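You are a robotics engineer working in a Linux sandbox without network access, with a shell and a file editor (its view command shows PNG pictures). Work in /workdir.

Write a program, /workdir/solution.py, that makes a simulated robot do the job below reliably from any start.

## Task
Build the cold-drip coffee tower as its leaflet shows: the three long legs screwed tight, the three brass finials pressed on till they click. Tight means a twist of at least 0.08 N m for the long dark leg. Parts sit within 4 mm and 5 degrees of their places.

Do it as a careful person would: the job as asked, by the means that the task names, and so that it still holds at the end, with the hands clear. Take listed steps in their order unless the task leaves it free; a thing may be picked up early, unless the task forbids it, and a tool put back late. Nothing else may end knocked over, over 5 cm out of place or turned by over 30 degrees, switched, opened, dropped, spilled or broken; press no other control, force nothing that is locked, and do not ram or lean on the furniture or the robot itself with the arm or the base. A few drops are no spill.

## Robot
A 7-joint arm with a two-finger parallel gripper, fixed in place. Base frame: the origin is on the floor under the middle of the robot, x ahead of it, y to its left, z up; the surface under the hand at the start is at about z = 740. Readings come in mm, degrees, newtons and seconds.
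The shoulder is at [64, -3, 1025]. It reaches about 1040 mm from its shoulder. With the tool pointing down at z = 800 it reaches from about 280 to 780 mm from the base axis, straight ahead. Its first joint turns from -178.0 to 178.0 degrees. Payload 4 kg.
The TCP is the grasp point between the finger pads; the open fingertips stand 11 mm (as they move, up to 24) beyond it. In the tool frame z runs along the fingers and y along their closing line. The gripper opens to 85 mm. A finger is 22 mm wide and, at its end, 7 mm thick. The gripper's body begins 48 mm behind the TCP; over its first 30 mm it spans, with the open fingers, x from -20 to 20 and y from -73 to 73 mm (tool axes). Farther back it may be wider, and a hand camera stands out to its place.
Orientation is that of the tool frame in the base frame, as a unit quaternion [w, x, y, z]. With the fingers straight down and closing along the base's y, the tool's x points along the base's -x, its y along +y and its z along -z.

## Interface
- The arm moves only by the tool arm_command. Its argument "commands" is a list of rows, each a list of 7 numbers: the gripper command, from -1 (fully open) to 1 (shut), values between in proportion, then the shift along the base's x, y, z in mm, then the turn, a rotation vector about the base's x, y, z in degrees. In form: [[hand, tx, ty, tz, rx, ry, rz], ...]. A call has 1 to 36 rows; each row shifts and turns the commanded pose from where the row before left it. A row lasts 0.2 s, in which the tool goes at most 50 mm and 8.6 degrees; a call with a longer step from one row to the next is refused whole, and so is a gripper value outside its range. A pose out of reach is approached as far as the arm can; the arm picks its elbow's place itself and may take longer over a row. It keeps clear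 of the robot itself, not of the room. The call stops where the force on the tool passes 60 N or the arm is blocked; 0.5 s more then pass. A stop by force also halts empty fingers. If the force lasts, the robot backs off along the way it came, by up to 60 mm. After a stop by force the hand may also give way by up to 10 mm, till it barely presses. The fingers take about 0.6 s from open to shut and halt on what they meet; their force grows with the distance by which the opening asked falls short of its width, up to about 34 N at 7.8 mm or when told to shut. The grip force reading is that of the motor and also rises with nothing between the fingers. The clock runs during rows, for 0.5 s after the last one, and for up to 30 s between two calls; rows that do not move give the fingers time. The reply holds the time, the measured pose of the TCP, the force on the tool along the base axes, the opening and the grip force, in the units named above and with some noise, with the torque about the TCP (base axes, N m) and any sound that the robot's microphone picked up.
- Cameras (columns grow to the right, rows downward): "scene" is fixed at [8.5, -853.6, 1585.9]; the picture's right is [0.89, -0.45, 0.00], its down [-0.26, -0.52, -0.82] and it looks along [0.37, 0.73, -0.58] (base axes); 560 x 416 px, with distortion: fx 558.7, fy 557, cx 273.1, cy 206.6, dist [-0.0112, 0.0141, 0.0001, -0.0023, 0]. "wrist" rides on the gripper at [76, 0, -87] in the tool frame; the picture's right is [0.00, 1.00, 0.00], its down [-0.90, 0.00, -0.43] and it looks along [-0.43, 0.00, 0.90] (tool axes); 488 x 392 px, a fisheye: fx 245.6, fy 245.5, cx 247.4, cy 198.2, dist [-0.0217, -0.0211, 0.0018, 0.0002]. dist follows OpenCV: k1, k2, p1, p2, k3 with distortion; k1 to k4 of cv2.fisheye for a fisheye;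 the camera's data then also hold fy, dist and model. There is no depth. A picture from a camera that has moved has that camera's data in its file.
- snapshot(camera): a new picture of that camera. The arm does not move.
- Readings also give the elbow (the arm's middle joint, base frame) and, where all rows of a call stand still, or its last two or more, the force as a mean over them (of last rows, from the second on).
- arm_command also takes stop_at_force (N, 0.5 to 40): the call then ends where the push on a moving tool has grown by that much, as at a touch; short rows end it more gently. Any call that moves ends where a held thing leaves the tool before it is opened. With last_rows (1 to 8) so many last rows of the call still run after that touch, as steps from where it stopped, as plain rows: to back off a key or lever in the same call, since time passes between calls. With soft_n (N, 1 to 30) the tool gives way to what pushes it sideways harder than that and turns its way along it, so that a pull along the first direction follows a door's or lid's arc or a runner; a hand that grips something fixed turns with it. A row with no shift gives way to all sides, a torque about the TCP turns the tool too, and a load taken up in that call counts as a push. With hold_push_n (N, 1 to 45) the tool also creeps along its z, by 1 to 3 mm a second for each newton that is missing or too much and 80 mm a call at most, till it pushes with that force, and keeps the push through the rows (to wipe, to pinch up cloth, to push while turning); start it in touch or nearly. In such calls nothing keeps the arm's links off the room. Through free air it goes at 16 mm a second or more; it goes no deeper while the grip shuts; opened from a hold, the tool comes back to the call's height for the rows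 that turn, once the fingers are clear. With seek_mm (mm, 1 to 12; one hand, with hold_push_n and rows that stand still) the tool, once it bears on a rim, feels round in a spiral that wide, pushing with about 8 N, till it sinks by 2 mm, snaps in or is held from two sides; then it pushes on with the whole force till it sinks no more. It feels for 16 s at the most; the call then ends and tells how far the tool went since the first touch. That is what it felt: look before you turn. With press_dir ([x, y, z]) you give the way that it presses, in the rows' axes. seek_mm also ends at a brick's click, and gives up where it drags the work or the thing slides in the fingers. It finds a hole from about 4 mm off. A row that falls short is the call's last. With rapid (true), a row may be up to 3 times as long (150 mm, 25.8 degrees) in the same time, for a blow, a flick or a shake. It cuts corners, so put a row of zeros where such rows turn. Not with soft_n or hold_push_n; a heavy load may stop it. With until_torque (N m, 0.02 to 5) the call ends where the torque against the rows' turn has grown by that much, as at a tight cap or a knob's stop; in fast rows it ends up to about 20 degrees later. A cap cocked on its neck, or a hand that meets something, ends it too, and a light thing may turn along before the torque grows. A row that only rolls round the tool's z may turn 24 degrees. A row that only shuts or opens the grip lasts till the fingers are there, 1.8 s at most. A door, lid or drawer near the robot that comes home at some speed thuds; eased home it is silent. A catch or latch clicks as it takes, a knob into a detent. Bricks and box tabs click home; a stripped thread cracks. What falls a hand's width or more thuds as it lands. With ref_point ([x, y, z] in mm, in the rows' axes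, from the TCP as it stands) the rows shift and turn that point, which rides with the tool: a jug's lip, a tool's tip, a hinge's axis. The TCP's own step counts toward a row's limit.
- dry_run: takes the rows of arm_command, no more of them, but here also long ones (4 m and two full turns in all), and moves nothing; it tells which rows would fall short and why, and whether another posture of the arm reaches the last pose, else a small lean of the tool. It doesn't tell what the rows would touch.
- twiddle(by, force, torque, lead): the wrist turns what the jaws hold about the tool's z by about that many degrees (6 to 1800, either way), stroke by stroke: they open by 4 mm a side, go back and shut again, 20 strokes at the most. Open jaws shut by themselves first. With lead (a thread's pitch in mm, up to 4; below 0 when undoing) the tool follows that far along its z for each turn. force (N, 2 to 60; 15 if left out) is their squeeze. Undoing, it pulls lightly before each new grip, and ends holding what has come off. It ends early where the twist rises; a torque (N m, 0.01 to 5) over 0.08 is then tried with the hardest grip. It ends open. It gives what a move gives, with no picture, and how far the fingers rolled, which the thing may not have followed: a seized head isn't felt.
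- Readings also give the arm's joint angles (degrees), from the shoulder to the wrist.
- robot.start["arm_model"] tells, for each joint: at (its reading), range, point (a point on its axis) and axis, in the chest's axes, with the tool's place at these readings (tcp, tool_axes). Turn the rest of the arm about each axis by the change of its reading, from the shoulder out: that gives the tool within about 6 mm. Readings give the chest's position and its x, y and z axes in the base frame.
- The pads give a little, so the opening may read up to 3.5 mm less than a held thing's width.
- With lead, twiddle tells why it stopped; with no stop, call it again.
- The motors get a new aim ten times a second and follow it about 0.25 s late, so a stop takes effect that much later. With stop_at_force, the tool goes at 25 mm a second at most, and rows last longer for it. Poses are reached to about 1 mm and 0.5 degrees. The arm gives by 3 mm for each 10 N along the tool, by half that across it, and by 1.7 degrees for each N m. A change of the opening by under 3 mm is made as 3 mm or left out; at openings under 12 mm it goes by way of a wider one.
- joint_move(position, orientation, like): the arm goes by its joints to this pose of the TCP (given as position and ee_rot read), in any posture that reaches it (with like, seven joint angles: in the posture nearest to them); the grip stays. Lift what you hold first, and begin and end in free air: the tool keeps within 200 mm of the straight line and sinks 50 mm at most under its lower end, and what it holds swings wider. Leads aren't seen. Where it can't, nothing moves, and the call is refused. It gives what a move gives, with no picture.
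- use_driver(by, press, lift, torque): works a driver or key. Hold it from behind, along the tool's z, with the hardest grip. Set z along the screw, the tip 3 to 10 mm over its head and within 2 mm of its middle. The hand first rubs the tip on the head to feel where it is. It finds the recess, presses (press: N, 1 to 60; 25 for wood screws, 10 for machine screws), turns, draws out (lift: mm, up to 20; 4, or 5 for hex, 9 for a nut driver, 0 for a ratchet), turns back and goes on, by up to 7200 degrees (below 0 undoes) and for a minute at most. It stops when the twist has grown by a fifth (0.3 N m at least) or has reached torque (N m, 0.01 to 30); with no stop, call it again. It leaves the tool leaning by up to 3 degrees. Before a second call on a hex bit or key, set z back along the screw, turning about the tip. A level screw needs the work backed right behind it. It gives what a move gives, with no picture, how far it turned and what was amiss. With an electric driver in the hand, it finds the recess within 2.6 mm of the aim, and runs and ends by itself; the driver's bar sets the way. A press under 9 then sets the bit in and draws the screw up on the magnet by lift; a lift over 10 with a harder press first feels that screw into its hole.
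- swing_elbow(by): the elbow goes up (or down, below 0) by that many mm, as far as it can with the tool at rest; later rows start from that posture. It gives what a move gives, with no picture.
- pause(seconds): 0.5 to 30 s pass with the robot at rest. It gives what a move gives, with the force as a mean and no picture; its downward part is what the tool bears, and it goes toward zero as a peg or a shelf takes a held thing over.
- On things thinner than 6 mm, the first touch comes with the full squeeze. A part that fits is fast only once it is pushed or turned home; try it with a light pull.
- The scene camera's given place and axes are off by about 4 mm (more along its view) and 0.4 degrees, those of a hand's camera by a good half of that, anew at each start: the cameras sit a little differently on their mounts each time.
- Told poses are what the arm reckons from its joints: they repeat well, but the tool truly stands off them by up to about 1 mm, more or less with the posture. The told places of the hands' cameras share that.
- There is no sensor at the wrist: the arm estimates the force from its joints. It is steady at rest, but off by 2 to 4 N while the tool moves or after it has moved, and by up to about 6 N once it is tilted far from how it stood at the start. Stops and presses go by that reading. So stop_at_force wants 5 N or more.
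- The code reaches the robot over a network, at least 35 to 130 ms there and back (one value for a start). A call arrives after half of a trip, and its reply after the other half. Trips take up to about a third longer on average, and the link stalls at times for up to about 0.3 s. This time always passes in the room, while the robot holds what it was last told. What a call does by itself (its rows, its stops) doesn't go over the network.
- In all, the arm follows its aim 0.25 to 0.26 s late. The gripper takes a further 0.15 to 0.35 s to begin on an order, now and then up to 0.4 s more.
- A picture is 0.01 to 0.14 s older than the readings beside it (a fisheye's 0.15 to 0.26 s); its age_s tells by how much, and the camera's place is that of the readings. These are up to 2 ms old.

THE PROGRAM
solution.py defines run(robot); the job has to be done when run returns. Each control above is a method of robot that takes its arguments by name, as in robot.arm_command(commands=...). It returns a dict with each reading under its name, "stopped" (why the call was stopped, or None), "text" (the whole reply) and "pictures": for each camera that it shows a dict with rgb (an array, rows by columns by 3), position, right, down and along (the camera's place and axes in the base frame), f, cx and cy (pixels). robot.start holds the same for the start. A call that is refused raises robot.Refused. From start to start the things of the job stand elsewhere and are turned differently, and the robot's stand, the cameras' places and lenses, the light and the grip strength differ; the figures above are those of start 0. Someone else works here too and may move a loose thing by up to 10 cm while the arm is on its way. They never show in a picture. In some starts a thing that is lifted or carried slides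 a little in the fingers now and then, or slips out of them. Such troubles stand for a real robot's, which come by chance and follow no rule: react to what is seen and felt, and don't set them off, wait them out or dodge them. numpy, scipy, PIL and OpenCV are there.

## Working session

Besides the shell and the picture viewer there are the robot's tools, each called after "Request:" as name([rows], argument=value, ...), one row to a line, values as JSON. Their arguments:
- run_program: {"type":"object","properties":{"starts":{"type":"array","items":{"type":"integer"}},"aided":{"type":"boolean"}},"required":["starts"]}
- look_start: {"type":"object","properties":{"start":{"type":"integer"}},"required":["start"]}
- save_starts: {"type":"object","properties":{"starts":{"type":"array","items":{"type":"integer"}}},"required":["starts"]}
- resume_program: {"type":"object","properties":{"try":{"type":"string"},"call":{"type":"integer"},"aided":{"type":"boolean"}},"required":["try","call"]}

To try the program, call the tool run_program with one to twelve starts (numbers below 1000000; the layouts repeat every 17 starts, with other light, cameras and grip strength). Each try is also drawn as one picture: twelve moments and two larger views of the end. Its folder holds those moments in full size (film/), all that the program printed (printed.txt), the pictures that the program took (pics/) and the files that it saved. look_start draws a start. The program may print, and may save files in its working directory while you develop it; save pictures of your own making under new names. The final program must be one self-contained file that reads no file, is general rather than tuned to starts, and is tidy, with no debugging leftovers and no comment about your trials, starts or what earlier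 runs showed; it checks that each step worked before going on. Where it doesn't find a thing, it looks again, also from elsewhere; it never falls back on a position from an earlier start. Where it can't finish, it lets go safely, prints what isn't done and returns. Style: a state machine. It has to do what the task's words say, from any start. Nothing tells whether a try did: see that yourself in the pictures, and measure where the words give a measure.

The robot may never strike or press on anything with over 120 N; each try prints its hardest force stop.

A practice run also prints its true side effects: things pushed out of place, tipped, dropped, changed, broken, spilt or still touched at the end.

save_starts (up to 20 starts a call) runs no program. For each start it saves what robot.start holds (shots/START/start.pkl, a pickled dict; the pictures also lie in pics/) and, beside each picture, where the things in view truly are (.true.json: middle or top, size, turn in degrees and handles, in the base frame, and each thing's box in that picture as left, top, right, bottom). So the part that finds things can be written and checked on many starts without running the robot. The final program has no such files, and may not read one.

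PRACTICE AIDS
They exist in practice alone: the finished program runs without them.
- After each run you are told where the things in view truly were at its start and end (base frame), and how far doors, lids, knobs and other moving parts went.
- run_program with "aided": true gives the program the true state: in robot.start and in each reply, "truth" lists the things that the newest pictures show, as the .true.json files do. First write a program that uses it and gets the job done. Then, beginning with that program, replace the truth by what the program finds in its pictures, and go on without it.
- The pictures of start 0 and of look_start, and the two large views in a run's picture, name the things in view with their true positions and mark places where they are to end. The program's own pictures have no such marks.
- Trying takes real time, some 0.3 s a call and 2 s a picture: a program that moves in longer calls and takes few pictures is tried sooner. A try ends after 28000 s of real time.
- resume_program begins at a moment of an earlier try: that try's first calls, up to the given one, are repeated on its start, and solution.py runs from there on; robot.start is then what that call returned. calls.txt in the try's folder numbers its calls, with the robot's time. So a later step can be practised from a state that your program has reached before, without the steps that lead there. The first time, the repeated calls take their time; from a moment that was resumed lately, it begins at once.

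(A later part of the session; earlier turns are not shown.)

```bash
            if self.troubles > 1 and self.part.kind is not VALVE:
                self.shelf = next(self.scene.free_spots(self.part), None)
            self.arm.rise(self.entry() + 10)
            return self.carry
        if self.hold:
            self.scene.loose.remove(self.part)
            self.part.pose, self.hold = standing(*self.arm.pose.p[:2], TABLE), None
        self.arm.grip(self.arm.opening + 8)
        self.arm.rise(50)
        return self.search if self.part else self.survey

    def search(self):
        """Looks round the place where the part was last seen, and over the whole table if it is not there."""
        scene, kind = self.scene, self.part.kind
        self.arm.grip(WIDE_OPEN)
        self.views = [self.look_at(self.part.middle, 330, turned, [self.part]) for turned in (-75, 0, 75)]
        self.take_stock()
        if self.troubles > 1 or sum(t.kind is kind for t in scene.things()) < sum(s.kind is kind for s in STEPS):
            return self.survey
        return self.choose

    def give_up(self):
        print("not done:", ", ".join(step.kind.name for step in STEPS[len(self.scene.built):]))
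        return None

    def finish(self):
        self.travel(aloft(330, bearing(self.arm.pose.p - SHOULDER)))
        print("the tower is built")
        return None


def run(robot):
    Job(robot).run()
E
python - <<'E'
s=open('/workdir/src/b_shapes.py').read()
s=s.replace('''@dataclass
class Kind:''','''@dataclass(eq=False)
class Kind:''')
open('/workdir/src/b_shapes.py','w').write(s)
s=open('/workdir/src/c_sight.py').read()
s=s.replace('''        return self.met / max(self.shown, 1)
''','''        return self.met / max(self.shown, 1)

    @property
    def good(self):
        return self.met >= 10 and self.share >= 0.5
''')
open('/workdir/src/c_sight.py','w').write(s)
E
dev/build.sh none; cd dev; cat > t8.py <<'E'
# stock taking and planning on the 17 surveys
from lab import *
import sol
from t1 import views,K
from data import truth,survey
for k in map(int,sys.argv[1:]):
    t0=time.time(); V=views(survey(k)); T=truth(k); sc=Scene()
    l,p=Chart(V,(520,0),680,4.0).find(BASE)[0]; sc.base=Thing(BASE,p); sc.follow_tower(V[:11]); sc.find_others(V)
    sc.find_missing(V); s=f'{k} '+' '.join(f'{t.kind.name[:4]}{sc.base.pose.inverse()(t.pose.p)[:2].round()}{wrap(t.pose.yaw-sc.base.pose.yaw):.0f}' for t in sc.others)
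    for n,kind in K.items():
        mine=[t for t in sc.loose if t.kind is kind]; need=sum(x.kind is kind for x in STEPS)
        e=max(min([np.linalg.norm((t.pose((11.6,0,0)) if kind is PLATE else t.pose.p)[:2]-q[:2]) for t in mine],default=999) for q in T[n])
        if e>6 or len(mine)!=need: s+=f' !{n} {len(mine)}/{need} e{e:.0f}'
    print(s,f'{time.time()-t0:.0f}s',flush=True)
    import pickle; sc.table.layer('table',TABLE); sc.table.layer('table',TABLE+4); sc.table.views=[]; sc.table.layers={a:b for a,b in sc.table.layers.items() if a[0]=='table'}
    pickle.dump((sc.base.pose,[(t.kind.name,t.pose) for t in sc.loose],[(t.kind.name,t.pose) for t in sc.others],sc.table),open(f'/workdir/tmp/scene{k}.pkl','wb'))
E
(python t8.py 0 1 2 3 4 5 6 7 8 > ../tmp/o1 2>&1 & python t8.py 9 10 11 12 13 14 15 16 > ../tmp/o2 2>&1; wait); cat ../tmp/o1 ../tmp/o2
```

```text
0 rack[ 142. -198.]174 stan[-138. -154.]60 leaf[179. 294.]3 20s
1 rack[  74. -198.]6 stan[ -70. -174.]78 leaf[230. 222.]0 !valve 0/1 e999 20s
2 rack[  66. -210.]6 stan[ -74. -218.]60 leaf[230. 122.]0 21s
3 rack[  58. -214.]6 stan[-162. -226.]84 leaf[222. 190.]0 21s
4 rack[  31. -194.]6 stan[-121. -207.]6 leaf[189. 131.]3 20s
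5 rack[  23. -238.]0 stan[-109. -194.]24 leaf[177. 171.]0 20s
6 rack[  86. -190.]174 stan[-166. -194.]78 leaf[210. 238.]3 20s
7 rack[  78. -214.]174 stan[-110. -174.]78 leaf[238. 202.]3 20s
8 rack[  65. -198.]-177 stan[-150. -232.]69 leaf[204. 280.]-9 20s
9 rack[  66. -214.]168 stan[-134.  -82.]6 leaf[226. 238.]-9 !beaker 1/1 e6 !plate 2/2 e6 20s
10 rack[  65. -198.]-0 stan[ -99. -198.]78 leaf[215. 205.]3 20s
11 rack[  65. -187.]-177 stan[ -99. -187.]111 leaf[227. 240.]-3 22s
12 rack[  63. -206.]0 stan[-169. -183.]18 leaf[214. 131.]0 21s
13 rack[  56. -198.]6 stan[-141. -143.]78 leaf[240. 208.]3 !tank 0/1 e999 !valve 0/1 e999 20s
14 rack[  63. -190.]6 stan[-133. -190.]12 leaf[205. 271.]0 21s
15 rack[  67. -238.]12 stan[ -65. -262.]78 leaf[226. 107.]-3 !plate 2/2 e6 20s
16 rack[  96. -223.]174 stan[ -80. -269.]66 leaf[257. 388.]-6 !red lid 1/1 e7 !blue lid 1/1 e8 !beaker 1/1 e10 !cylinder 1/1 e7 !filter 1/1 e8 !finial 3/3 e10 !valve 1/1 e7 !leg 3/3 e8 !post 3/3 e11 !plate 2/2 e11 21s
```

```bash
cd /workdir; ls; ls dev src runs; wc -l src/*; cat dev/build.sh; cat dev/hook.py
```

```text
dev
pics
runs
shots
solution.py
src
start0
tmp
dev:
arm0.py
brief.sh
build.sh
bundle.py
col.py
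collect1.py
common.py
crops.py
data.py
hook.py
lab.py
m1.py
m2.py
meas.py
p.sh
replay.py
sol.py
src_v1
t1.py
t2.py
t3.py
t4.py
t5.py
t6.py
t7.py
t8.py

runs:
002_start0
003_start0
004_start0
005_start0
006_start0
007_start0
008_start0
009_start0
010_start0
011_start0
011_start1
011_start2
011_start3
011_start4
011_start5
011_start6
011_start7
011_start8
012_start10
012_start11
012_start12
012_start13
012_start14
012_start15
012_start16
012_start9
013_start0
014_start0
015_start0
015_start1
015_start2
015_start3
015_start5
015_start8

src:
a_head.py
b_shapes.py
c_sight.py
d_arm.py
e_scene.py
f_plan.py
g_job.py
   87 src/a_head.py
  256 src/b_shapes.py
  238 src/c_sight.py
  214 src/d_arm.py
  143 src/e_scene.py
   79 src/f_plan.py
  357 src/g_job.py
 1374 total
#!/bin/bash
cd /workdir; cat src/[a-z]_*.py > dev/sol.py
if [ "$1" == final ]; then cp dev/sol.py solution.py; else cat dev/sol.py dev/${1:-hook}.py > solution.py 2>/dev/null; fi


# ======== development only
import pickle, time, traceback, builtins
_log=open('log.txt','w')
def dbg(*a):
    builtins.print(*a,file=_log,flush=True)
def print(*a):
    dbg('>>',*a)
np.set_printoptions(precision=1,suppress=True,linewidth=200)
class Rec:
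    def __init__(s,r): s.r=r; s.start=r.start; s.Refused=r.Refused; s.n=0; s.f=open('rec.pkl','wb'); s.truth={}; s.keep(r.start,'start',{})
    def keep(s,o,name,k):
        pickle.dump((name,k,{a:b for a,b in o.items()}),s.f); s.f.flush()
        if o.get('truth'): s.truth=o['truth']
    def __getattr__(s,name):
        def call(**k):
            o=getattr(s.r,name)(**k); s.n+=1; s.keep(o,name,k)
            if name!='snapshot' and (o.get('stopped') or o.get('heard') or 'hold_push_n' in k or name=='twiddle'):
                ex=[l for l in o['text'].split('\n') if l.split(':')[0] not in ('t','position','ee_rot','wrist_force','ft_torque','opening','finger_force','joint angles','elbow','chest position','chest axes') and not l.startswith('joints allow')]
                dbg(f'    #{s.n}',name,{a:b for a,b in k.items() if a not in('commands','press_dir')},o['position'],'F',o['wrist_force'],'o',o['opening'],str(ex).replace('the force on the tool changed by as much as was asked','touch').split('; the commanded pose')[0][:200], np.round(o['joint angles']) if name=='twiddle' else '')
            return o
        return call
TN={'long leg':'long dark leg','short post':'short black post','filter disc':'stalked filter disc','blue lid':'blue tank lid'}
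def true_of(job,t):
    c=t.pose((0,0,t.kind.height/2)) if t.kind is not PLATE else t.pose((11.7,0,4))
    L=[x for x in job.robot.truth if x['name']==TN.get(t.kind.name,t.kind.name)]
    if not L: return ''
    x=min(L,key=lambda x:np.linalg.norm(x['centre']-c)); return f"true-est {x['centre']-c} z {x['foot_top_z']} tilt {x['tilt']}"
def _state(name):
    f=getattr(Job,name)
    def g(self):
        dbg(f'#{self.robot.n} t={self.arm.reading["t"]:.0f} [{len(self.built)}] {name}',self.part.kind.name if self.part else '',self.arm.pose.p, 'j',np.round(self.arm.reading['joint angles']).astype(int) if name in('carry','seat') else '')
        r=f(self)
        if name=='check' and self.part: dbg('   ',true_of(self,self.part))
        return r
    setattr(Job,name,g)
for _n in [n for n in 'survey calibrate choose grasp carry seat screw snap_on check recover give_up finish search release rescue'.split() if hasattr(Job,n)]: _state(_n)
_match=match
def match(views,things,others,pivot,spread,*a,**k):
    r=_match(views,things,others,pivot,spread,*a,**k); d=pivot.inverse()@r.change@pivot
    dbg('    match',things[-1].kind.name[:12],len(things),'v',len(views),d.p,turn_vector(d.R),f'{r.met}/{r.shown}',*( [np.array2string(r.mount,precision=2)] if r.mount.any() else []),'->',(r.change@things[-1].pose).p)
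    return r
_plan=Job.plan
def plan(self,part,seat,entry):
    t=time.time(); r=_plan(self,part,seat,entry)
    if r: T=part.pose@r[2]; dbg(f'    plan cost {r[0]:.1f} grip {r[1].middle} yaw {T.yaw:.0f} lean {np.degrees(np.arcsin(T.R[2,0])):.0f} spin {r[3]} {time.time()-t:.1f}s')
    else: dbg('    plan none')
    return r
Job.plan=plan
def run(robot):
    job=Job(robot if type(robot).__name__=='Replay' else Rec(robot)); t=time.time()
    try: job.run()
    except Exception: dbg(traceback.format_exc()); raise
    dbg('real',time.time()-t,'calls',job.robot.n)
```

```bash
cd /workdir; cat src/a_head.py src/b_shapes.py
```

```text
"""Builds the cold-drip coffee tower. Lengths are in mm, angles in degrees, forces in newtons."""
from dataclasses import dataclass, field
from itertools import product

import cv2
import numpy as np
from scipy.ndimage import gaussian_filter1d
from scipy.spatial.transform import Rotation

UP = np.array([0.0, 0.0, 1.0])
TABLE = 740.0


class Trouble(Exception):
    """Something did not go as intended; the message says what was seen or felt."""


# ---------------------------------------------------------------- geometry

def unit(v):
    v = np.asarray(v, float)
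    return v / (np.linalg.norm(v, axis=-1, keepdims=True) + 1e-12)


def wrap(angle):
    return (angle + 180.0) % 360.0 - 180.0


def heading(angle):
    a = np.radians(angle)
    return np.stack([np.cos(a), np.sin(a), 0 * a], -1)


def bearing(v):
    v = np.asarray(v, float)
    return np.degrees(np.arctan2(v[..., 1], v[..., 0]))


def turn(vector):
    """The rotation matrix of a rotation vector."""
    return Rotation.from_rotvec(vector, degrees=True).as_matrix()


def turn_vector(matrix):
    return Rotation.from_matrix(matrix).as_rotvec(degrees=True)


def pointing_down(yaw, lean=0.0):
    """Tool axes with the camera's side toward `yaw` and the fingers swung that way by `lean`."""
    return turn(UP * yaw) @ turn([0, -lean, 0]) @ np.diag([1.0, -1.0, -1.0])


@dataclass
class Pose:
    p: np.ndarray
    R: np.ndarray = field(default_factory=lambda: np.eye(3))

    def __post_init__(self):
        self.p = np.array(self.p, float)

    def __call__(self, points):
        return np.asarray(points, float) @ self.R.T + self.p

    def __matmul__(self, other):
        return Pose(self(other.p), self.R @ other.R)

    def inverse(self):
        return Pose(-self.p @ self.R, self.R.T)

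    def moved(self, shift):
        return Pose(self.p + shift, self.R)

    def at_height(self, z):
        return Pose([self.p[0], self.p[1], z], self.R)

    @property
    def yaw(self):
        return float(bearing(self.R[:, 0]))

    @property
    def tilt(self):
        return float(np.degrees(np.arccos(np.clip(self.R[2, 2], -1, 1))))


def standing(x, y, z, yaw=0.0):
    return Pose([x, y, z], turn(UP * yaw))


# ---------------------------------------------------------------- shapes of the things

@dataclass
class Solid:
    """An upright block with rounded corners; with no half-sides it is a cylinder. One can see through its `hole`."""
    low: float
    high: float
    radius: float = 0.0
    half: tuple = (0.0, 0.0)
    centre: tuple = (0.0, 0.0)
    hole: float = 0.0

    def beside(self, points):
        """How far points lie outside of the block's footprint."""
        q = np.abs(points[..., :2] - self.centre) - self.half
        return np.linalg.norm(np.maximum(q, 0), axis=-1) + np.minimum(q.max(-1), 0) - self.radius

    def hides(self, points):
        return ((points[..., 2] > self.low) & (points[..., 2] < self.high) & (self.beside(points) < 0)
                & (np.hypot(points[..., 0], points[..., 1]) >= self.hole))

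    def corners(self):
        return np.array([(*(np.multiply((i, j), self.half) + self.centre), z)
                         for i, j, z in product((1, -1), (1, -1), (self.low, self.high))])

    def skin(self, step=10.0):
        """Points on the block's walls and on its two ends."""
        if self.radius:
            outline = self.radius * heading(np.linspace(0, 360, max(8, int(6.3 * self.radius / step)), False))[:, :2]
        else:
            corners = np.array([(1, 1), (-1, 1), (-1, -1), (1, -1), (1, 1)]) * self.half
            outline = np.vstack([np.linspace(a, b, int(np.linalg.norm(b - a) / step) + 1, False)
                                 for a, b in zip(corners, corners[1:])])
        levels = np.linspace(self.low, self.high, int((self.high - self.low) / step) + 2)
        rings = [(1.0, z) for z in levels] + [(k, z) for k in (0.66, 0.33) for z in (self.low, self.high)]
        return np.vstack([np.c_[outline * k + self.centre, np.full(len(outline), z)] for k, z in rings])


def block(x0, x1, y0, y1, low, high, hole=0.0):
    return Solid(low, high, half=((x1 - x0) / 2, (y1 - y0) / 2), centre=((x0 + x1) / 2, (y0 + y1) / 2), hole=hole)


def glass(low, high, radius):
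    return Solid(low, high, radius, hole=radius)


def skin_of(solids, step=9.0):
    return np.vstack([solid.skin(step) for solid in solids])


# The outlines below give, for an eye at some place, points on an edge with the edge's direction and outward side.

@dataclass
class Hull:
    """The silhouette of the convex hull of some points, as far as it lies under the height `below`."""
    colour: str
    points: np.ndarray
    count: int
    below: float = np.inf

    def edge(self, eye):
        rays = self.points - eye
        sight = unit(rays.mean(0))
        across = unit(np.cross(sight, (0.6, 0.8, 0.01)))
        flat = rays @ np.array([across, np.cross(sight, across)]).T / np.maximum(rays @ sight, 5)[:, None]
        order = cv2.convexHull((1000 * flat).astype(np.float32), returnPoints=False)[:, 0]
        order = np.r_[order, order[0]]
        run = np.r_[0, np.cumsum(np.linalg.norm(np.diff(flat[order], axis=0), axis=1))]
        side, share = np.divmod(np.interp((np.arange(self.count) + 0.5) / self.count * run[-1], run, range(len(run))), 1)
        first, last = self.points[order[side.astype(int)]], self.points[order[side.astype(int) + 1]]
        points, along = first + share[:, None] * (last - first), unit(last - first)
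        out = unit(np.cross(along, points - eye))
        out *= np.sign(((points - self.points.mean(0)) * out).sum(1))[:, None]
        keep = points[:, 2] < self.below
        return points[keep], along[keep], out[keep]


def lathe(*profile, centre=(0.0, 0.0)):
    """Points on circles, each given as (radius, height)."""
    return np.vstack([radius * heading(np.arange(0, 360, 7.5)) + (*centre, z) for radius, z in profile])


@dataclass
class Bore:
    """The outline of a round hole."""
    colour: str
    radius: float
    low: float
    high: float
    centre: tuple = (0.0, 0.0)

    def edge(self, eye):
        out = heading(np.linspace(0, 360, int(np.clip(2 * self.radius, 12, 56)), False))
        points = self.radius * out + (*self.centre, 0.0)
        points[:, 2] = np.where(((eye - points) * out).sum(1) < 0, self.low, self.high)
        return points, np.cross(UP, out), -out


@dataclass
class Band:
    """A thin coloured line round a glass."""
    colour: str
    radius: float
    height: float

    def edge(self, eye):
        out = heading(np.linspace(0, 360, 60, False))
        return self.radius * out + self.height * UP, np.cross(UP, out), out


def ring(inner, outer, centres=((0.0, 0.0),)):
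    def region(xy):
        distances = [np.linalg.norm(xy - centre, axis=-1) for centre in centres]
        return np.any([(d >= inner) & (d <= outer) for d in distances], axis=0)
    return region


def rim_of(solid, inner, outer):
    def region(xy):
        distance = solid.beside(xy)
        return (distance >= inner) & (distance <= outer)
    return region


@dataclass(eq=False)
class Kind:
    """How a kind of thing is built, from the middle of its underside, and how it is told from others.

    Each clue is (colour, height, region, share): so large a share of the region has that colour.
    """
    name: str
    solids: list
    outlines: list
    clues: list
    rests_at: float = TABLE
    turns: int = 0

    @property
    def height(self):
        return max(solid.high for solid in self.solids)

    @property
    def reach(self):
        return max(solid.radius + max(np.abs(solid.centre) + solid.half) for solid in self.solids)


STUDS = ((58.0, 0.0), (-35.0, -60.0), (-35.0, 60.0))
BASE_SLAB = block(-62.4, 85.5, -85.0, 85.0, 8.0, 21.2)
PLATE_SLAB = block(-49.8, 73.0, -74.9, 74.9, 0.0, 8.2, hole=24.0)
RACK_SLAB = block(-58.0, 58.0, -82.0, 82.0, 0.0, 14.0)
STAND_SLAB = block(-30.0, 30.0, -30.0, 30.0, 0.0, 12.0)

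BASE = Kind(
    "base", [BASE_SLAB, glass(23, 31, 34)] + [Solid(23, 34, 2.5, centre=stud) for stud in STUDS],
    [Hull("grey", BASE_SLAB.corners(), 100), Hull("brass", lathe((33.8, 23), (33.8, 30.6)), 56), Bore("brass", 31, 23, 30.6)]
    + [Hull("brass", lathe((2.5, 23), (2.5, 34.2), centre=stud), 16) for stud in STUDS],
    [("brass", 27, ring(30, 34), 0.7), ("grey", 23, ring(40, 54), 0.8), ("grey", 23, rim_of(BASE_SLAB, -14, -4), 0.95),
     ("table", 16, rim_of(BASE_SLAB, 6, 16), 0.9)], turns=360)
RACK = Kind(
    "rack", [RACK_SLAB], [Hull("wood", RACK_SLAB.corners(), 80)],
    [("wood", 14, rim_of(RACK_SLAB, -14, -3), 0.9), ("wood", 14, rim_of(RACK_SLAB, -60, -14), 0.6),
     ("table", 10, rim_of(RACK_SLAB, 6, 16), 0.85)], turns=180)
STAND = Kind(
    "stand", [STAND_SLAB, Solid(12, 72, 8)], [Hull("wood", STAND_SLAB.corners(), 60)],
    [("wood", 12, rim_of(STAND_SLAB, -14, -3), 0.9), ("table", 8, rim_of(STAND_SLAB, 6, 14), 0.85),
     ("wood", 55, ring(0, 5), 0.7)], turns=90)
LEAFLET = Kind(
    "leaflet", [block(32 * k - 4, 32 * k + 32, -215, 215, 0, 66 * (k + 1)) for k in range(4)], [],
    [("not table", 0, rim_of(block(6, 30, -200, 200, 0, 0), -99, 0), 0.98),
     ("white", 0, rim_of(block(2, 14, -200, 200, 0, 0), -99, 0), 0.7),
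     ("table", 0, rim_of(block(-30, -6, -200, 200, 0, 0), -99, 0), 0.9),
     ("table", 0, ring(0, 10, ((6, -228), (6, 228))), 0.8)], turns=360)
PLATE = Kind(
    "walnut plate", [PLATE_SLAB],
    [Hull("walnut", PLATE_SLAB.corners(), 100), Bore("walnut", 24.1, 0, 8.2)]
    + [Bore("walnut", 4.5, 8, 8, stud) for stud in STUDS],
    [("walnut", 8, rim_of(PLATE_SLAB, -14, -3), 0.98), ("not walnut", 5, ring(0, 19), 0.95),
     ("walnut", 8, ring(29, 44), 0.95), ("not walnut", 5, rim_of(PLATE_SLAB, 5, 15), 0.95)], 758.0, 360)
LEG = Kind(
    "long leg", [Solid(0, 115, 9), Solid(115, 141, 4)],
    [Hull("dark", lathe((8.85, 0), (8.85, 115)), 56, 114.9), Hull("brass", lathe((3.85, 119), (3.85, 137.7), (2.2, 141)), 20)],
    [("walnut", 108, ring(0, 5), 0.7), ("dark", 70, ring(0, 5), 0.8), ("dark", 30, ring(0, 5), 0.8),
     ("brass", 132, ring(0, 2.5), 0.5), ("not walnut", 90, ring(16, 22), 0.6)], 754.0)
POST = Kind(
    "short post", [Solid(0, 85, 9), Solid(85, 104, 4)],
    [Hull("black", lathe((8.8, 0), (8.8, 85)), 50, 84.9), Hull("brass", lathe((3.85, 87), (3.85, 100), (2.2, 104)), 18)],
    [("black", 72, ring(0, 5), 0.7), ("black", 45, ring(0, 5), 0.7), ("black", 20, ring(0, 5), 0.7),
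     ("brass", 98, ring(0, 2.5), 0.4), ("not black", 60, ring(16, 22), 0.6)], 754.0)
BEAKER = Kind(
    "red banded beaker", [glass(0, 75, 29)], [Band("red line", 29.0, 62.9)],
    [("red line", 63, ring(27.5, 30.5), 0.45), ("not red line", 63, ring(0, 22), 0.9),
     ("not red", 63, ring(20, 36), 0.8), ("table", 20, ring(40, 54), 0.6)])
TANK = Kind(
    "blue banded tank", [glass(0, 12, 23.5), glass(12, 80, 30)], [Band("blue line", 30.0, 67.0)],
    [("blue line", 67, ring(28.5, 31.5), 0.45), ("not table", 10, ring(0, 20), 0.6),
     ("not blue", 12, ring(0, 26), 0.8), ("table", 20, ring(40, 54), 0.6)])
CYLINDER = Kind(
    "green flanged cylinder", [glass(0, 58, 23.3), glass(20, 24, 29)], [Hull("green", lathe((29, 20.1), (29, 24.1)), 60)],
    [("green", 22, ring(24, 28.5), 0.6), ("not green", 22, ring(34, 40), 0.9), ("not green", 22, ring(0, 16), 0.8)])
RED_LID = Kind(
    "red funnel lid", [Solid(0, 6, 26), Solid(6, 15, 29)],
    [Hull("red", lathe((26.2, 0), (29.1, 11), (29.1, 15)), 60), Bore("red", 5.9, 0, 0)],
    [("red", 13, ring(12, 26), 0.95), ("not red", 11, ring(35, 42), 0.9), ("table", 11, ring(37, 44), 0.3)])
BLUE_LID = Kind(
    "blue lid", [Solid(0, 6, 26), Solid(6, 15, 30)],
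    [Hull("blue", lathe((26, 0), (30, 12), (30, 14.5)), 60), Bore("blue", 3.4, 13, 13)],
    [("blue", 15, ring(9, 27), 0.95), ("not blue", 11, ring(36, 43), 0.9), ("table", 11, ring(38, 45), 0.3)])
FILTER = Kind(
    "filter disc", [Solid(0, 6, 19), Solid(6, 56, 1.5), Solid(56, 70, 6.5)],
    [Hull("white", lathe((19.3, 5), (19.3, 5.5)), 44), Hull("not table", lathe((6.5, 56), (6.5, 66), (4, 70)), 24)],
    [("white", 5, ring(5, 16), 0.85), ("not white", 5, ring(23, 29), 0.9), ("table", 5, ring(24, 30), 0.6)])
FINIAL = Kind(
    "brass finial", [Solid(0, 20, 9.5)], [Hull("brass", lathe((9.15, 0), (9.15, 12.5), (7.8, 17.5), (5.8, 20)), 36)],
    [("brass", 10, ring(0, 7), 0.85), ("not brass", 10, ring(16, 22), 0.9), ("table", 10, ring(17, 24), 0.6)])
VALVE = Kind(
    "valve pin", [Solid(0, 88, 2.5), Solid(88, 105, 9)],
    [Hull("brass", lathe((9, 88), (9, 103), (7, 105)), 36), Hull("not table", lathe((2.5, 4), (2.5, 80)), 30, 79.9)],
    [("brass", 97, ring(0, 6), 0.8), ("not brass", 97, ring(15, 21), 0.6), ("wood", 0, ring(14, 26), 0.8)], 752.0)


@dataclass(eq=False)
class Thing:
    kind: Kind
    pose: Pose

    def obstacles(self):
        """Upright solids that take in the thing, each with its frame."""
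        if self.pose.tilt < 6:
            return [(standing(*self.pose.p, self.pose.yaw), solid) for solid in self.kind.solids]
        frame = standing(*self.pose.p, bearing(self.pose.R[:, 2]))
        points = (frame.inverse() @ self.pose)(skin_of(self.kind.solids))
        return [(frame, block(*np.c_[points.min(0), points.max(0)].ravel()))]

    @property
    def middle(self):
        return self.pose((0, 0, self.kind.height / 2))


def fingertips(opening):
    """How far the fingertips stand beyond the TCP."""
    return np.sqrt(57.15 ** 2 - (opening / 2 - 5.44) ** 2) - 32.9


def hand_solids(opening):
    """The gripper and its camera in the tool's frame."""
    pad, tip = opening / 2, fingertips(opening)
    solids = [Solid(-360, -255, 65), Solid(-255, -100, 47), Solid(-100, -72, 38), block(-30, 30, -42, 42, -100, -70),
              block(30, 92, -16, 16, -125, -80), block(30, 82, -48, 48, -172, -130), block(-56, -30, -25, 25, -125, -78)]
    for side in (1, -1):
        for depth, inner, outer, low, high in ((11, pad, pad + 8, tip - 30, tip), (13, pad, pad + 19, tip - 42, tip - 30),
                                               (20, pad + 2, pad + 31, tip - 60, tip - 40),
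                                               (20, 10, max(pad + 31, 52), -95, tip - 60)):
            solids.append(block(-depth, depth, *sorted((side * inner, side * outer)), low, high))
    return solids
```

```bash
cd /workdir; cat src/c_sight.py src/d_arm.py
```

```text
# ---------------------------------------------------------------- seeing

def ramp(x, nothing, full):
    return np.clip((x - nothing) / (full - nothing), 0, 1)


def ridge(x):
    return cv2.morphologyEx(x, cv2.MORPH_TOPHAT, cv2.getStructuringElement(cv2.MORPH_ELLIPSE, (13, 13)))


# How much a pixel has of each colour, from log(red / green), log(blue / green) and log(brightness),
# all taken against the green of the table.
COLOURS = {
    "table": lambda r, b, v: ramp(np.hypot(r, b), 0.08, 0.045),
    "red": lambda r, b, v: ramp(r, 0.52, 0.7),
    "blue": lambda r, b, v: ramp(b, 0.2, 0.34) * ramp(r, 0.12, 0.0),
    "green": lambda r, b, v: ramp(-r - b, 0.06, 0.17) * ramp(b, 0.0, -0.03),
    "white": lambda r, b, v: ramp(r, 0.06, 0.11) * ramp(r, 0.29, 0.23) * ramp(b, -0.07, -0.02) * ramp(v, -0.08, 0.1),
    "brass": lambda r, b, v: ramp(b, -0.03, -0.1) * ramp(r, 0.04, 0.1) * ramp(r, 0.42, 0.33),
    "wood": lambda r, b, v: ramp(b, -0.07, -0.13) * ramp(r, 0.16, 0.23) * ramp(r, 0.42, 0.35) * ramp(v, -0.9, -0.6),
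    "walnut": lambda r, b, v: ramp(r, 0.29, 0.36) * ramp(r, 0.8, 0.68) * ramp(v, 0.05, -0.15),
    "grey": lambda r, b, v: ramp(r, 0.05, 0.1) * ramp(r, 0.33, 0.27) * ramp(b, -0.08, -0.01) * ramp(v, 0.25, 0.05),
    "dark": lambda r, b, v: ramp(v, -0.05, -0.3) * ramp(r, 0.12, 0.22),
    "black": lambda r, b, v: ramp(v, -0.55, -0.8) * ramp(r, 0.38, 0.3),
    "red line": lambda r, b, v: ramp(ridge(r), 0.04, 0.13) * ramp(b, -0.09, -0.03),
    "blue line": lambda r, b, v: ramp(ridge(b - r / 2), 0.05, 0.14) * ramp(b, 0.0, 0.06),
}


def sample(image, pixels, interpolation=cv2.INTER_LINEAR):
    pixels = np.asarray(pixels, np.float32)
    return cv2.remap(image, pixels[..., 0], pixels[..., 1], interpolation)


class View:
    """One picture of the wrist camera."""

    def __init__(self, picture, table_colour):
        self.picture = picture
        left, _, right = np.linalg.svd(np.array([picture["right"], picture["down"], picture["along"]], float).T)
        self.told = Pose(picture["position"], left @ right)
        self.camera = self.told
        rgb = picture["rgb"].astype(np.float32)
        soft = cv2.GaussianBlur(rgb, (0, 0), 0.7)
        red, green, blue = soft.transpose(2, 0, 1)
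        table = (green > 1.06 * red) & (green > blue) & (green > 50)
        self.table_colour = np.median(soft[table], 0) if table.sum() > 4000 else table_colour
        logs = np.log((soft + 4) / (self.table_colour + 4))
        self.hue = (logs[..., 0] - logs[..., 1], logs[..., 2] - logs[..., 1], logs.mean(2))
        level = rgb / self.table_colour
        self.contrast = np.dstack([level[..., 0] - level[..., 1], level[..., 2] - level[..., 1], 0.35 * level.mean(2)])
        rows, columns = np.indices(green.shape)
        self.open = np.zeros(green.shape, np.float32)
        self.open[3:-3, 3:-3] = (np.hypot(columns - picture["cx"], rows - picture["cy"]) < 0.96 * picture["f"])[3:-3, 3:-3]
        self.colours = {}

    def mount(self, error):
        """Allows for the camera sitting off its told place by a shift and a turn."""
        self.camera = self.told @ Pose(error[:3], turn(error[3:]))

    def project(self, points, camera=None):
        x, y, z = np.moveaxis((camera or self.camera).inverse()(points), -1, 0)
        radius = np.hypot(x, y) + 1e-9
        angle = np.minimum(np.arctan2(radius, z), 1.5)
        k, square = self.picture["dist"], angle * angle
        scale = angle * (1 + square * (k[0] + square * (k[1] + square * (k[2] + square * k[3])))) / radius
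        return np.stack([self.picture["f"] * x * scale + self.picture["cx"],
                         self.picture["fy"] * y * scale + self.picture["cy"]], -1)

    def hide(self, pose, solids):
        """Marks what these solids cover as unseen."""
        for solid in solids:
            points = pose(solid.skin(6.0))
            points = points[self.camera.inverse()(points)[:, 2] > 25]
            if len(points) > 2:
                hull = cv2.convexHull(np.round(self.project(points)).astype(np.int32))
                cv2.fillConvexPoly(self.open, hull, 0)
                cv2.polylines(self.open, [hull], True, 0, 5)

    def colour(self, name):
        if name not in self.colours:
            self.colours[name] = 1 - self.colour(name[4:]) if name.startswith("not ") else COLOURS[name](*self.hue)
        return self.colours[name]


class Chart:
    """The colours that several views show on level planes over a square patch of the table."""

    def __init__(self, views, centre, reach, cell=2.0):
        self.views, self.cell, self.layers = views, cell, {}
        count = 4 * int(np.ceil(reach / cell / 2))
        self.xy = self.grid(count) + np.asarray(centre)[:2]

    def grid(self, count):
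        steps = (np.arange(count) - (count - 1) / 2) * self.cell
        return np.stack(np.meshgrid(steps, steps, indexing="ij"), -1)

    def layer(self, colour, z):
        """The mean of a colour over the views, and where any view shows that plane."""
        if (colour, z) not in self.layers:
            coarse = cv2.resize(self.xy, None, fx=0.25, fy=0.25)
            points = np.dstack([coarse, np.full(coarse.shape[:2], z)])
            total = weights = 0
            for view in self.views:
                nearness = (400 / np.linalg.norm(points - view.camera.p, axis=-1)) ** 4
                lookup = cv2.resize(np.dstack([view.project(points), nearness]).astype(np.float32), None, fx=4, fy=4)
                weight = sample(view.open, lookup[..., :2]) * lookup[..., 2]
                total = total + weight * sample(view.colour(colour), lookup[..., :2])
                weights = weights + weight
            seen = (weights > 0.03).astype(np.float32)
            self.layers[colour, z] = seen * total / (weights + 1e-6), seen
        return self.layers[colour, z]

    def likeness(self, kind, z, yaw):
        """For each cell, how well a thing of that kind standing there would explain the colours; 1 is very well."""
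        product = 1.0
        for colour, height, region, share in kind.clues:
            kernel = region(self.grid(2 * int((kind.reach + 36) / self.cell) + 1) @ turn(UP * yaw)[:2, :2])
            margin = min(np.argmax(edge) for edge in (kernel.any(0), kernel.any(1), kernel.any(0)[::-1], kernel.any(1)[::-1]))
            kernel = kernel[margin:len(kernel) - margin, margin:len(kernel) - margin].astype(np.float32)
            amount, seen = (cv2.filter2D(plane, -1, kernel / kernel.sum(), borderType=cv2.BORDER_CONSTANT)
                            for plane in self.layer(colour, z + height))
            met = np.maximum(amount, 0) / np.maximum(seen, 0.5) / share
            product = product * np.minimum(met, 0.8 + 0.2 * met)
        return product

    def find(self, kind, count=1, z=None, yaws=None, allowed=True):
        """The likeliest places of such things, as (likeness, pose)."""
        z = kind.rests_at if z is None else z
        yaws = np.arange(0.0, max(kind.turns, 1), 6.0) if yaws is None else np.asarray(yaws)
        scores = np.array([self.likeness(kind, z, yaw) for yaw in yaws])
        best, found = scores.max(0) * allowed, []
        for _ in range(count):
            cell = np.unravel_index(best.argmax(), best.shape)
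            found.append((float(best[cell]), standing(*self.xy[cell], z, yaws[scores[:, cell[0], cell[1]].argmax()])))
            best = best * (np.linalg.norm(self.xy - self.xy[cell], axis=-1) > kind.reach + 8)
        return found


def blocked(points, eye, things):
    """Which of the points are hidden from the eye by opaque things."""
    steps = np.r_[2:60:2.5, 60:240:5]
    rays = points[:, None] + unit(eye - points)[:, None] * steps[:, None]
    low, high = rays.min((0, 1)) - 120, rays.max((0, 1)) + 120
    hidden = np.zeros(len(points), bool)
    for thing in things:
        if (thing.pose.p > low).all() and (thing.pose.p < high).all():
            local = thing.pose.inverse()(rays)
            for solid in thing.kind.solids:
                hidden |= solid.hides(local).any(1)
    return hidden


def find_edges(view, pixels, normals, colour, search):
    """How far along each normal the edge of that colour lies, in pixels, and whether there is one."""
    steps = np.arange(-search - 5, search + 5.1, 0.5)
    line = pixels[:, None] + steps[:, None] * normals[:, None]
    along = normals[:, None, ::-1] * (1, -1)
    contrast = sum(sample(view.contrast, line + k * along, cv2.INTER_CUBIC) for k in (-1, 0, 1)) / 3
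    member = sum(sample(view.colour(colour), line + k * along) for k in (-1, 0, 1)) / 3
    if colour.endswith("line"):
        tint = contrast[..., 0] if colour == "red line" else contrast[..., 1] - contrast[..., 0] / 2
        strength = np.maximum(gaussian_filter1d(tint, 3) - gaussian_filter1d(tint, 8), 0)
        belief = member
    else:
        strength = np.linalg.norm(gaussian_filter1d(contrast, 1.6, axis=1, order=1), axis=2)
        belief = np.maximum(np.roll(member, 4, 1) - np.roll(member, -4, 1), 0)
    peak = (strength >= np.roll(strength, 1, 1)) & (strength > np.roll(strength, -1, 1)) & (np.abs(steps) <= search)
    best = (peak * (belief + 0.15) * np.sqrt(strength) * (1 - 0.3 * (steps / (search + 5)) ** 2)).argmax(1)
    best, row = np.clip(best, 1, len(steps) - 2), np.arange(len(pixels))
    before, at, after = (strength[row, best + k] for k in (-1, 0, 1))
    offsets = steps[best] + 0.25 * (before - after) / np.minimum(before - 2 * at + after, -1e-9)
    found = peak[row, best] & (at > np.where(belief[row, best] > 0.25, 0.004, 0.015))
    return np.where(found, offsets, 0.0), found


@dataclass
class Match:
    """What fitting outlines to pictures gave: the things' shift, the camera's, and the points looked for and met."""
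    change: Pose
    mount: np.ndarray
    shown: int
    met: int

    @property
    def share(self):
        return self.met / max(self.shown, 1)

    @property
    def good(self):
        return self.met >= 10 and self.share >= 0.5


def match(views, things, others, pivot, spread, searches=(8, 5, 3, 2), mount_spread=(0,) * 6):
    """Shifts and turns a group of things about `pivot` till their outlines lie on the edges in the views.

    `spread` tells how far the group may be off, along and about the pivot's axes.
    """
    spread = np.r_[spread, mount_spread, 0.3]
    free, x = np.flatnonzero(spread), np.zeros(13)

    def change(state):
        return pivot @ Pose(state[:3], turn(state[3:6])) @ pivot.inverse()

    def pixels_of(view, points, state):
        return view.project(change(state)(points), view.camera @ Pose(state[6:9], turn(state[9:12])))

    for search in searches:
        slopes, offsets, shown = [np.zeros((0, len(free)))], [[]], 0
        for view in views:
            eye = change(x).inverse()(view.camera.p)
            for thing in things:
                for outline in thing.kind.outlines:
                    points, along, out = outline.edge(thing.pose.inverse()(eye))
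                    if not len(points):
                        continue
                    points, along, out = thing.pose(points), along @ thing.pose.R.T, out @ thing.pose.R.T
                    pixels = pixels_of(view, points, x)
                    normals = unit(pixels_of(view, points + 0.1 * along, x) - pixels)[:, ::-1] * (1, -1)
                    normals *= np.sign(((pixels_of(view, points + 0.1 * out, x) - pixels) * normals).sum(1))[:, None]
                    visible = sample(view.open, pixels[None])[0] > 0.99
                    if visible.any():
                        visible &= ~blocked(points + out, eye, [t for t in (*things, *others) if t is not thing])
                    offset, found = find_edges(view, pixels, normals, outline.colour, search)
                    slope = [((pixels_of(view, points, x + 0.01 * step) - pixels) * normals).sum(1) / 0.01
                             for step in np.eye(13)[free[:-1]]]
                    swells = np.full(len(points), float(not isinstance(outline, Band)))
                    slopes.append(np.array([*slope, swells]).T[visible & found])
                    offsets.append((offset - swells * x[12])[visible & found])
                    shown += int(visible.sum())
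        slopes, offsets, step = np.vstack(slopes), np.concatenate(offsets), np.zeros(len(free))
        for scale in np.linspace(search / 2, max(0.5, search / 6), 6):
            weighted = slopes.T / (1 + ((offsets - slopes @ step) / scale) ** 2)
            step = np.linalg.solve(weighted @ slopes + np.diag(spread[free] ** -2.0),
                                   weighted @ offsets - x[free] / spread[free] ** 2)
        x[free] += step
    return Match(change(x), x[6:12], shown, int((np.abs(offsets - slopes @ step) < 1.0).sum()))


# ---------------------------------------------------------------- moving

SHOULDER = np.array([60.0, 0.0, 1025.0])
UPPER_ARM, FOREARM, WRIST_TO_TCP = 420.8, 314.3, 309.5
WIDE_OPEN = 85.0


def posture(position, axes):
    """The seven joint angles, with the elbow up, for tool positions and axes (which broadcast)."""
    wrist = position - WRIST_TO_TCP * axes[..., 2] - SHOULDER
    distance, azimuth = np.linalg.norm(wrist, axis=-1), bearing(wrist)
    elbow = np.arccos(np.clip((distance ** 2 - UPPER_ARM ** 2 - FOREARM ** 2) / (2 * UPPER_ARM * FOREARM), -1, 1))
    shoulder = np.arccos(wrist[..., 2] / distance) - np.arctan2(FOREARM * np.sin(elbow), UPPER_ARM + FOREARM * np.cos(elbow))
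    forearm = heading(azimuth) * np.sin(shoulder + elbow)[..., None] + UP * np.cos(shoulder + elbow)[..., None]
    side = heading(azimuth + 90)
    x, z, under = axes[..., 0], axes[..., 2], np.cross(side, forearm)
    twist = np.arctan2(-(z * side).sum(-1), (z * under).sum(-1))
    bend = np.arccos(np.clip((z * forearm).sum(-1), -1, 1))
    hinge = side * np.cos(twist)[..., None] + under * np.sin(twist)[..., None]
    roll = np.arctan2((x * hinge).sum(-1), (x * np.cross(z, hinge)).sum(-1))
    return np.stack([azimuth, *np.degrees([shoulder, 0 * elbow, elbow, twist, bend, roll])], -1)


def slack(position, axes):
    """By how many degrees the tightest joint stays inside its working range; below 0 is out of reach."""
    _, _, _, elbow, twist, bend, roll = np.moveaxis(posture(position, axes), -1, 0)
    return np.min([elbow - 22, 138 - elbow, 112 - bend, bend - 12, 120 - np.abs(twist), 155 - np.abs(roll)], axis=0)


def forearm_skin(positions, axes):
    """Points on the underside of the forearm, for each tool pose."""
    azimuth, shoulder = posture(positions, axes).T[:2]
    pitch = np.radians(shoulder)[:, None]
    elbow = SHOULDER + UPPER_ARM * (heading(azimuth) * np.sin(pitch) + UP * np.cos(pitch))
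    wrist = positions - WRIST_TO_TCP * axes[:, :, 2]
    side = heading(azimuth + 90)
    under = unit(np.cross(side, wrist - elbow))
    return np.stack([wrist + share * (elbow - wrist) + 58 * (side * x + under * y)
                     for share in np.linspace(0, 0.8, 12) for x, y, _ in heading(np.arange(0, 181, 30))], 1)


def gaps(points, things):
    """For each solid of the things: how far points (..., N, 3) lie beside it and above it."""
    middle = points.mean(-2)[..., :2]
    for thing in things:
        for pose, solid in thing.obstacles():
            if solid.beside(pose.inverse()(np.insert(middle, 2, pose.p[2], axis=-1))).min() < 190:
                local = pose.inverse()(points)
                yield solid.beside(local), local[..., 2] - solid.high


def crowding(points, things):
    """A cost for how near the points come to things; 100 or more where they would touch."""
    cost = np.zeros(points.shape[:-2])
    for beside, above in gaps(points, things):
        gap = np.maximum(beside, above).min(-1)
        cost += 6 * np.maximum(1 - gap / 18, 0) ** 2 + 100 * (gap < 2.4)
    return cost


def pose_costs(poses, body, things, rise=0.0):
    """How unfit each tool pose is, for reach (also when raised by `rise`) and for room; 100 or more is impossible."""
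    places, axes = np.array([pose.p for pose in poses]), np.array([pose.R for pose in poses])
    room = np.minimum(slack(places, axes), slack(places + rise * UP, axes))
    cost = 100.0 * (room < 1) + 3 * np.maximum(1 - room / 22, 0) ** 2 + (posture(places, axes)[:, 6] / 100) ** 2
    usable = cost < 100
    if usable.any():
        places, axes = places[usable], axes[usable]
        points = places[:, None] + body @ axes.transpose(0, 2, 1)
        cost[usable] += (crowding(points, things) + crowding(forearm_skin(places, axes), things)
                         + 100 * (points[..., 2].min(1) < TABLE + 0.5))
    return cost


def split_axes(pose):
    """A tool pose as distance and azimuth from the shoulder, roll, and the swing of the fingers off the vertical."""
    azimuth = bearing(pose.p - SHOULDER)
    axes = turn(-UP * azimuth) @ pose.R
    swing = unit(np.cross(-UP, axes[:, 2])) * np.degrees(np.arccos(np.clip(-axes[2, 2], -1, 1)))
    return np.r_[np.linalg.norm((pose.p - SHOULDER)[:2]), azimuth, bearing((turn(-swing) @ axes)[:, 0]), swing]


def route(start, goal, body, things):
    """Poses that take `body` (points in the tool's frame) up, over the things and down to `goal`; None if there are none."""
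    first, last = split_axes(start), split_axes(goal)
    count = int(max(np.linalg.norm(goal.p - start.p) / 14, abs(last[2] - first[2]) / 5, 3)) + 1
    share = np.linspace(0, 1, count)
    for inward in (0, 70, 140, 210):
        course = first + np.outer(share, last - first)
        course[:, 0] -= inward * np.sin(np.pi * share) ** 0.6
        places = SHOULDER * (1, 1, 0) + heading(course[:, 1]) * course[:, :1]
        axes = np.array([turn(UP * c[1]) @ turn(c[3:]) @ pointing_down(c[2]) for c in course])
        points = places[:, None] + body @ axes.transpose(0, 2, 1)
        lowest = points[..., 2].min(1)
        needed = TABLE + 15 - lowest
        for beside, above in gaps(points, things):
            needed = np.maximum(needed, np.where(beside < 12, 14 - above, 0).max(1))
        cruise = max(needed.max(), (TABLE + 135 - lowest).max(), goal.p[2])
        wished = np.maximum(cruise, start.p[2] + share * (cruise - start.p[2]))
        levels = wished[:, None] - np.arange(0, 300, 5)
        possible = (slack(places[:, None] + levels[..., None] * UP, axes[:, None]) > 0) & (levels >= needed[:, None])
        if possible.any(1).all():
            heights = levels[np.arange(count), possible.argmax(1)]
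            return [Pose(place + z * UP, R) for place, z, R in zip(places, heights, axes)] + [goal]
    return None


class Arm:
    """The robot's controls, with the latest reading and what it has heard."""

    def __init__(self, robot):
        self.robot, self.reading = robot, robot.start
        self.asked = WIDE_OPEN
        self.heard = ""

    @property
    def pose(self):
        w, x, y, z = self.reading["ee_rot"]
        return Pose(self.reading["position"], Rotation.from_quat([x, y, z, w]).as_matrix())

    @property
    def opening(self):
        return self.reading["opening"]

    @property
    def force(self):
        return np.array(self.reading["wrist_force"])

    def note(self, reading):
        self.reading = reading
        self.heard += str(reading.get("heard") or "")

    def send(self, steps, **options):
        """Runs steps of shift and turn with the grip as it is; tells why they were stopped, if they were."""
        hand = float(np.clip(1 - 2 * self.asked / WIDE_OPEN, -1, 1))
        rows = [[hand, *map(float, step)] for step in steps]
        for first in range(0, len(rows), 36):
            self.note(self.robot.arm_command(commands=rows[first:first + 36], **options))
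            if self.reading["stopped"]:
                break
        return self.reading["stopped"]

    def rest(self, rows=2, **options):
        return self.send(np.zeros((rows, 6)), **options)

    def grip(self, opening):
        self.asked = min(opening, WIDE_OPEN)
        self.rest(1)

    def steps_to(self, poses, pace):
        """Steps through the poses, with a halt at each sharp corner."""
        steps, here, direction = [], self.pose, np.zeros(3)
        for pose in poses:
            step = np.r_[pose.p - here.p, turn_vector(pose.R @ here.R.T)]
            if steps and unit(step[:3]) @ direction < 0.7:
                steps.append(np.zeros(6))
            count = int(max(np.linalg.norm(step[:3]) / pace, np.linalg.norm(step[3:]) / 8)) + 1
            steps += [step / count] * count
            here, direction = pose, unit(step[:3])
        return steps

    def follow(self, poses, pace=30.0):
        """Moves through free air."""
        if self.send(self.steps_to(poses, pace) + [np.zeros(6)]):
            raise Trouble(f"the arm was stopped on its way: {self.reading['stopped']}")
        if np.linalg.norm(self.pose.p - poses[-1].p) > 12:
            raise Trouble("the arm fell short of its aim")

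    def rise(self, height, pace=15.0):
        """Goes straight up, by that much or as far as the arm reaches."""
        here, heights = self.pose, np.linspace(0, height, 12)
        within = slack(here.p + np.outer(heights, UP), here.R) > -3
        self.follow([here.moved(heights[within].max(initial=0) * UP)], pace)

    def settle(self, target, point=(0, 0, 0)):
        """Corrects till that point of the tool's frame is where it would be with the tool at `target`."""
        for _ in range(8):
            error, twist = target(point) - self.pose(point), turn_vector(target.R @ self.pose.R.T)
            askew = np.linalg.norm(twist) > 0.6
            if np.linalg.norm(error * (1, 1, 0.4)) < 0.35 and not askew:
                return
            step = np.r_[target.p - self.pose.p, twist] if askew else np.r_[error, 0, 0, 0]
            count = int(max(np.linalg.norm(step[:3]) / 15, np.linalg.norm(step[3:]) / 5)) + 1
            self.send([step * (1.0 if count > 1 else 0.7) / count] * count + [np.zeros(6)])

    def feel(self, shift, force=7.0, pace=1.0):
        """Moves by `shift` or till something is touched; tells whether it was."""
        count = int(np.linalg.norm(shift) / pace) + 1
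        return bool(self.send([np.r_[np.asarray(shift) / count, 0, 0, 0]] * count, stop_at_force=force))

    def press(self, force):
        self.rest(8, hold_push_n=force, press_dir=[0, 0, -1])

    def ease_off(self):
        """Takes back what the arm still presses down with."""
        self.send([(0, 0, 0.3 * max(self.force[2] - 2, 0), 0, 0, 0)])

    def twiddle(self, angle, torque):
        """Turns what stands between the fingers down its thread; tells how far, and whether the twist rose."""
        self.note(self.robot.twiddle(by=angle, force=20, torque=torque, lead=1.0))
        self.asked = self.opening
        return self.reading["fingers rolled"], "twist" in str(self.reading["stopped"])

    def raise_elbow(self):
        if abs(self.reading["joint angles"][2]) > 20:
            self.note(self.robot.swing_elbow(by=300))

    def unfold(self, pose):
        """Goes by the joints to the pose, in the posture that the rest of the job uses."""
        x, y, z, w = Rotation.from_matrix(pose.R).as_quat().tolist()
        self.note(self.robot.joint_move(position=pose.p.tolist(), orientation=[w, x, y, z],
                                        like=posture(pose.p, pose.R).tolist()))
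```

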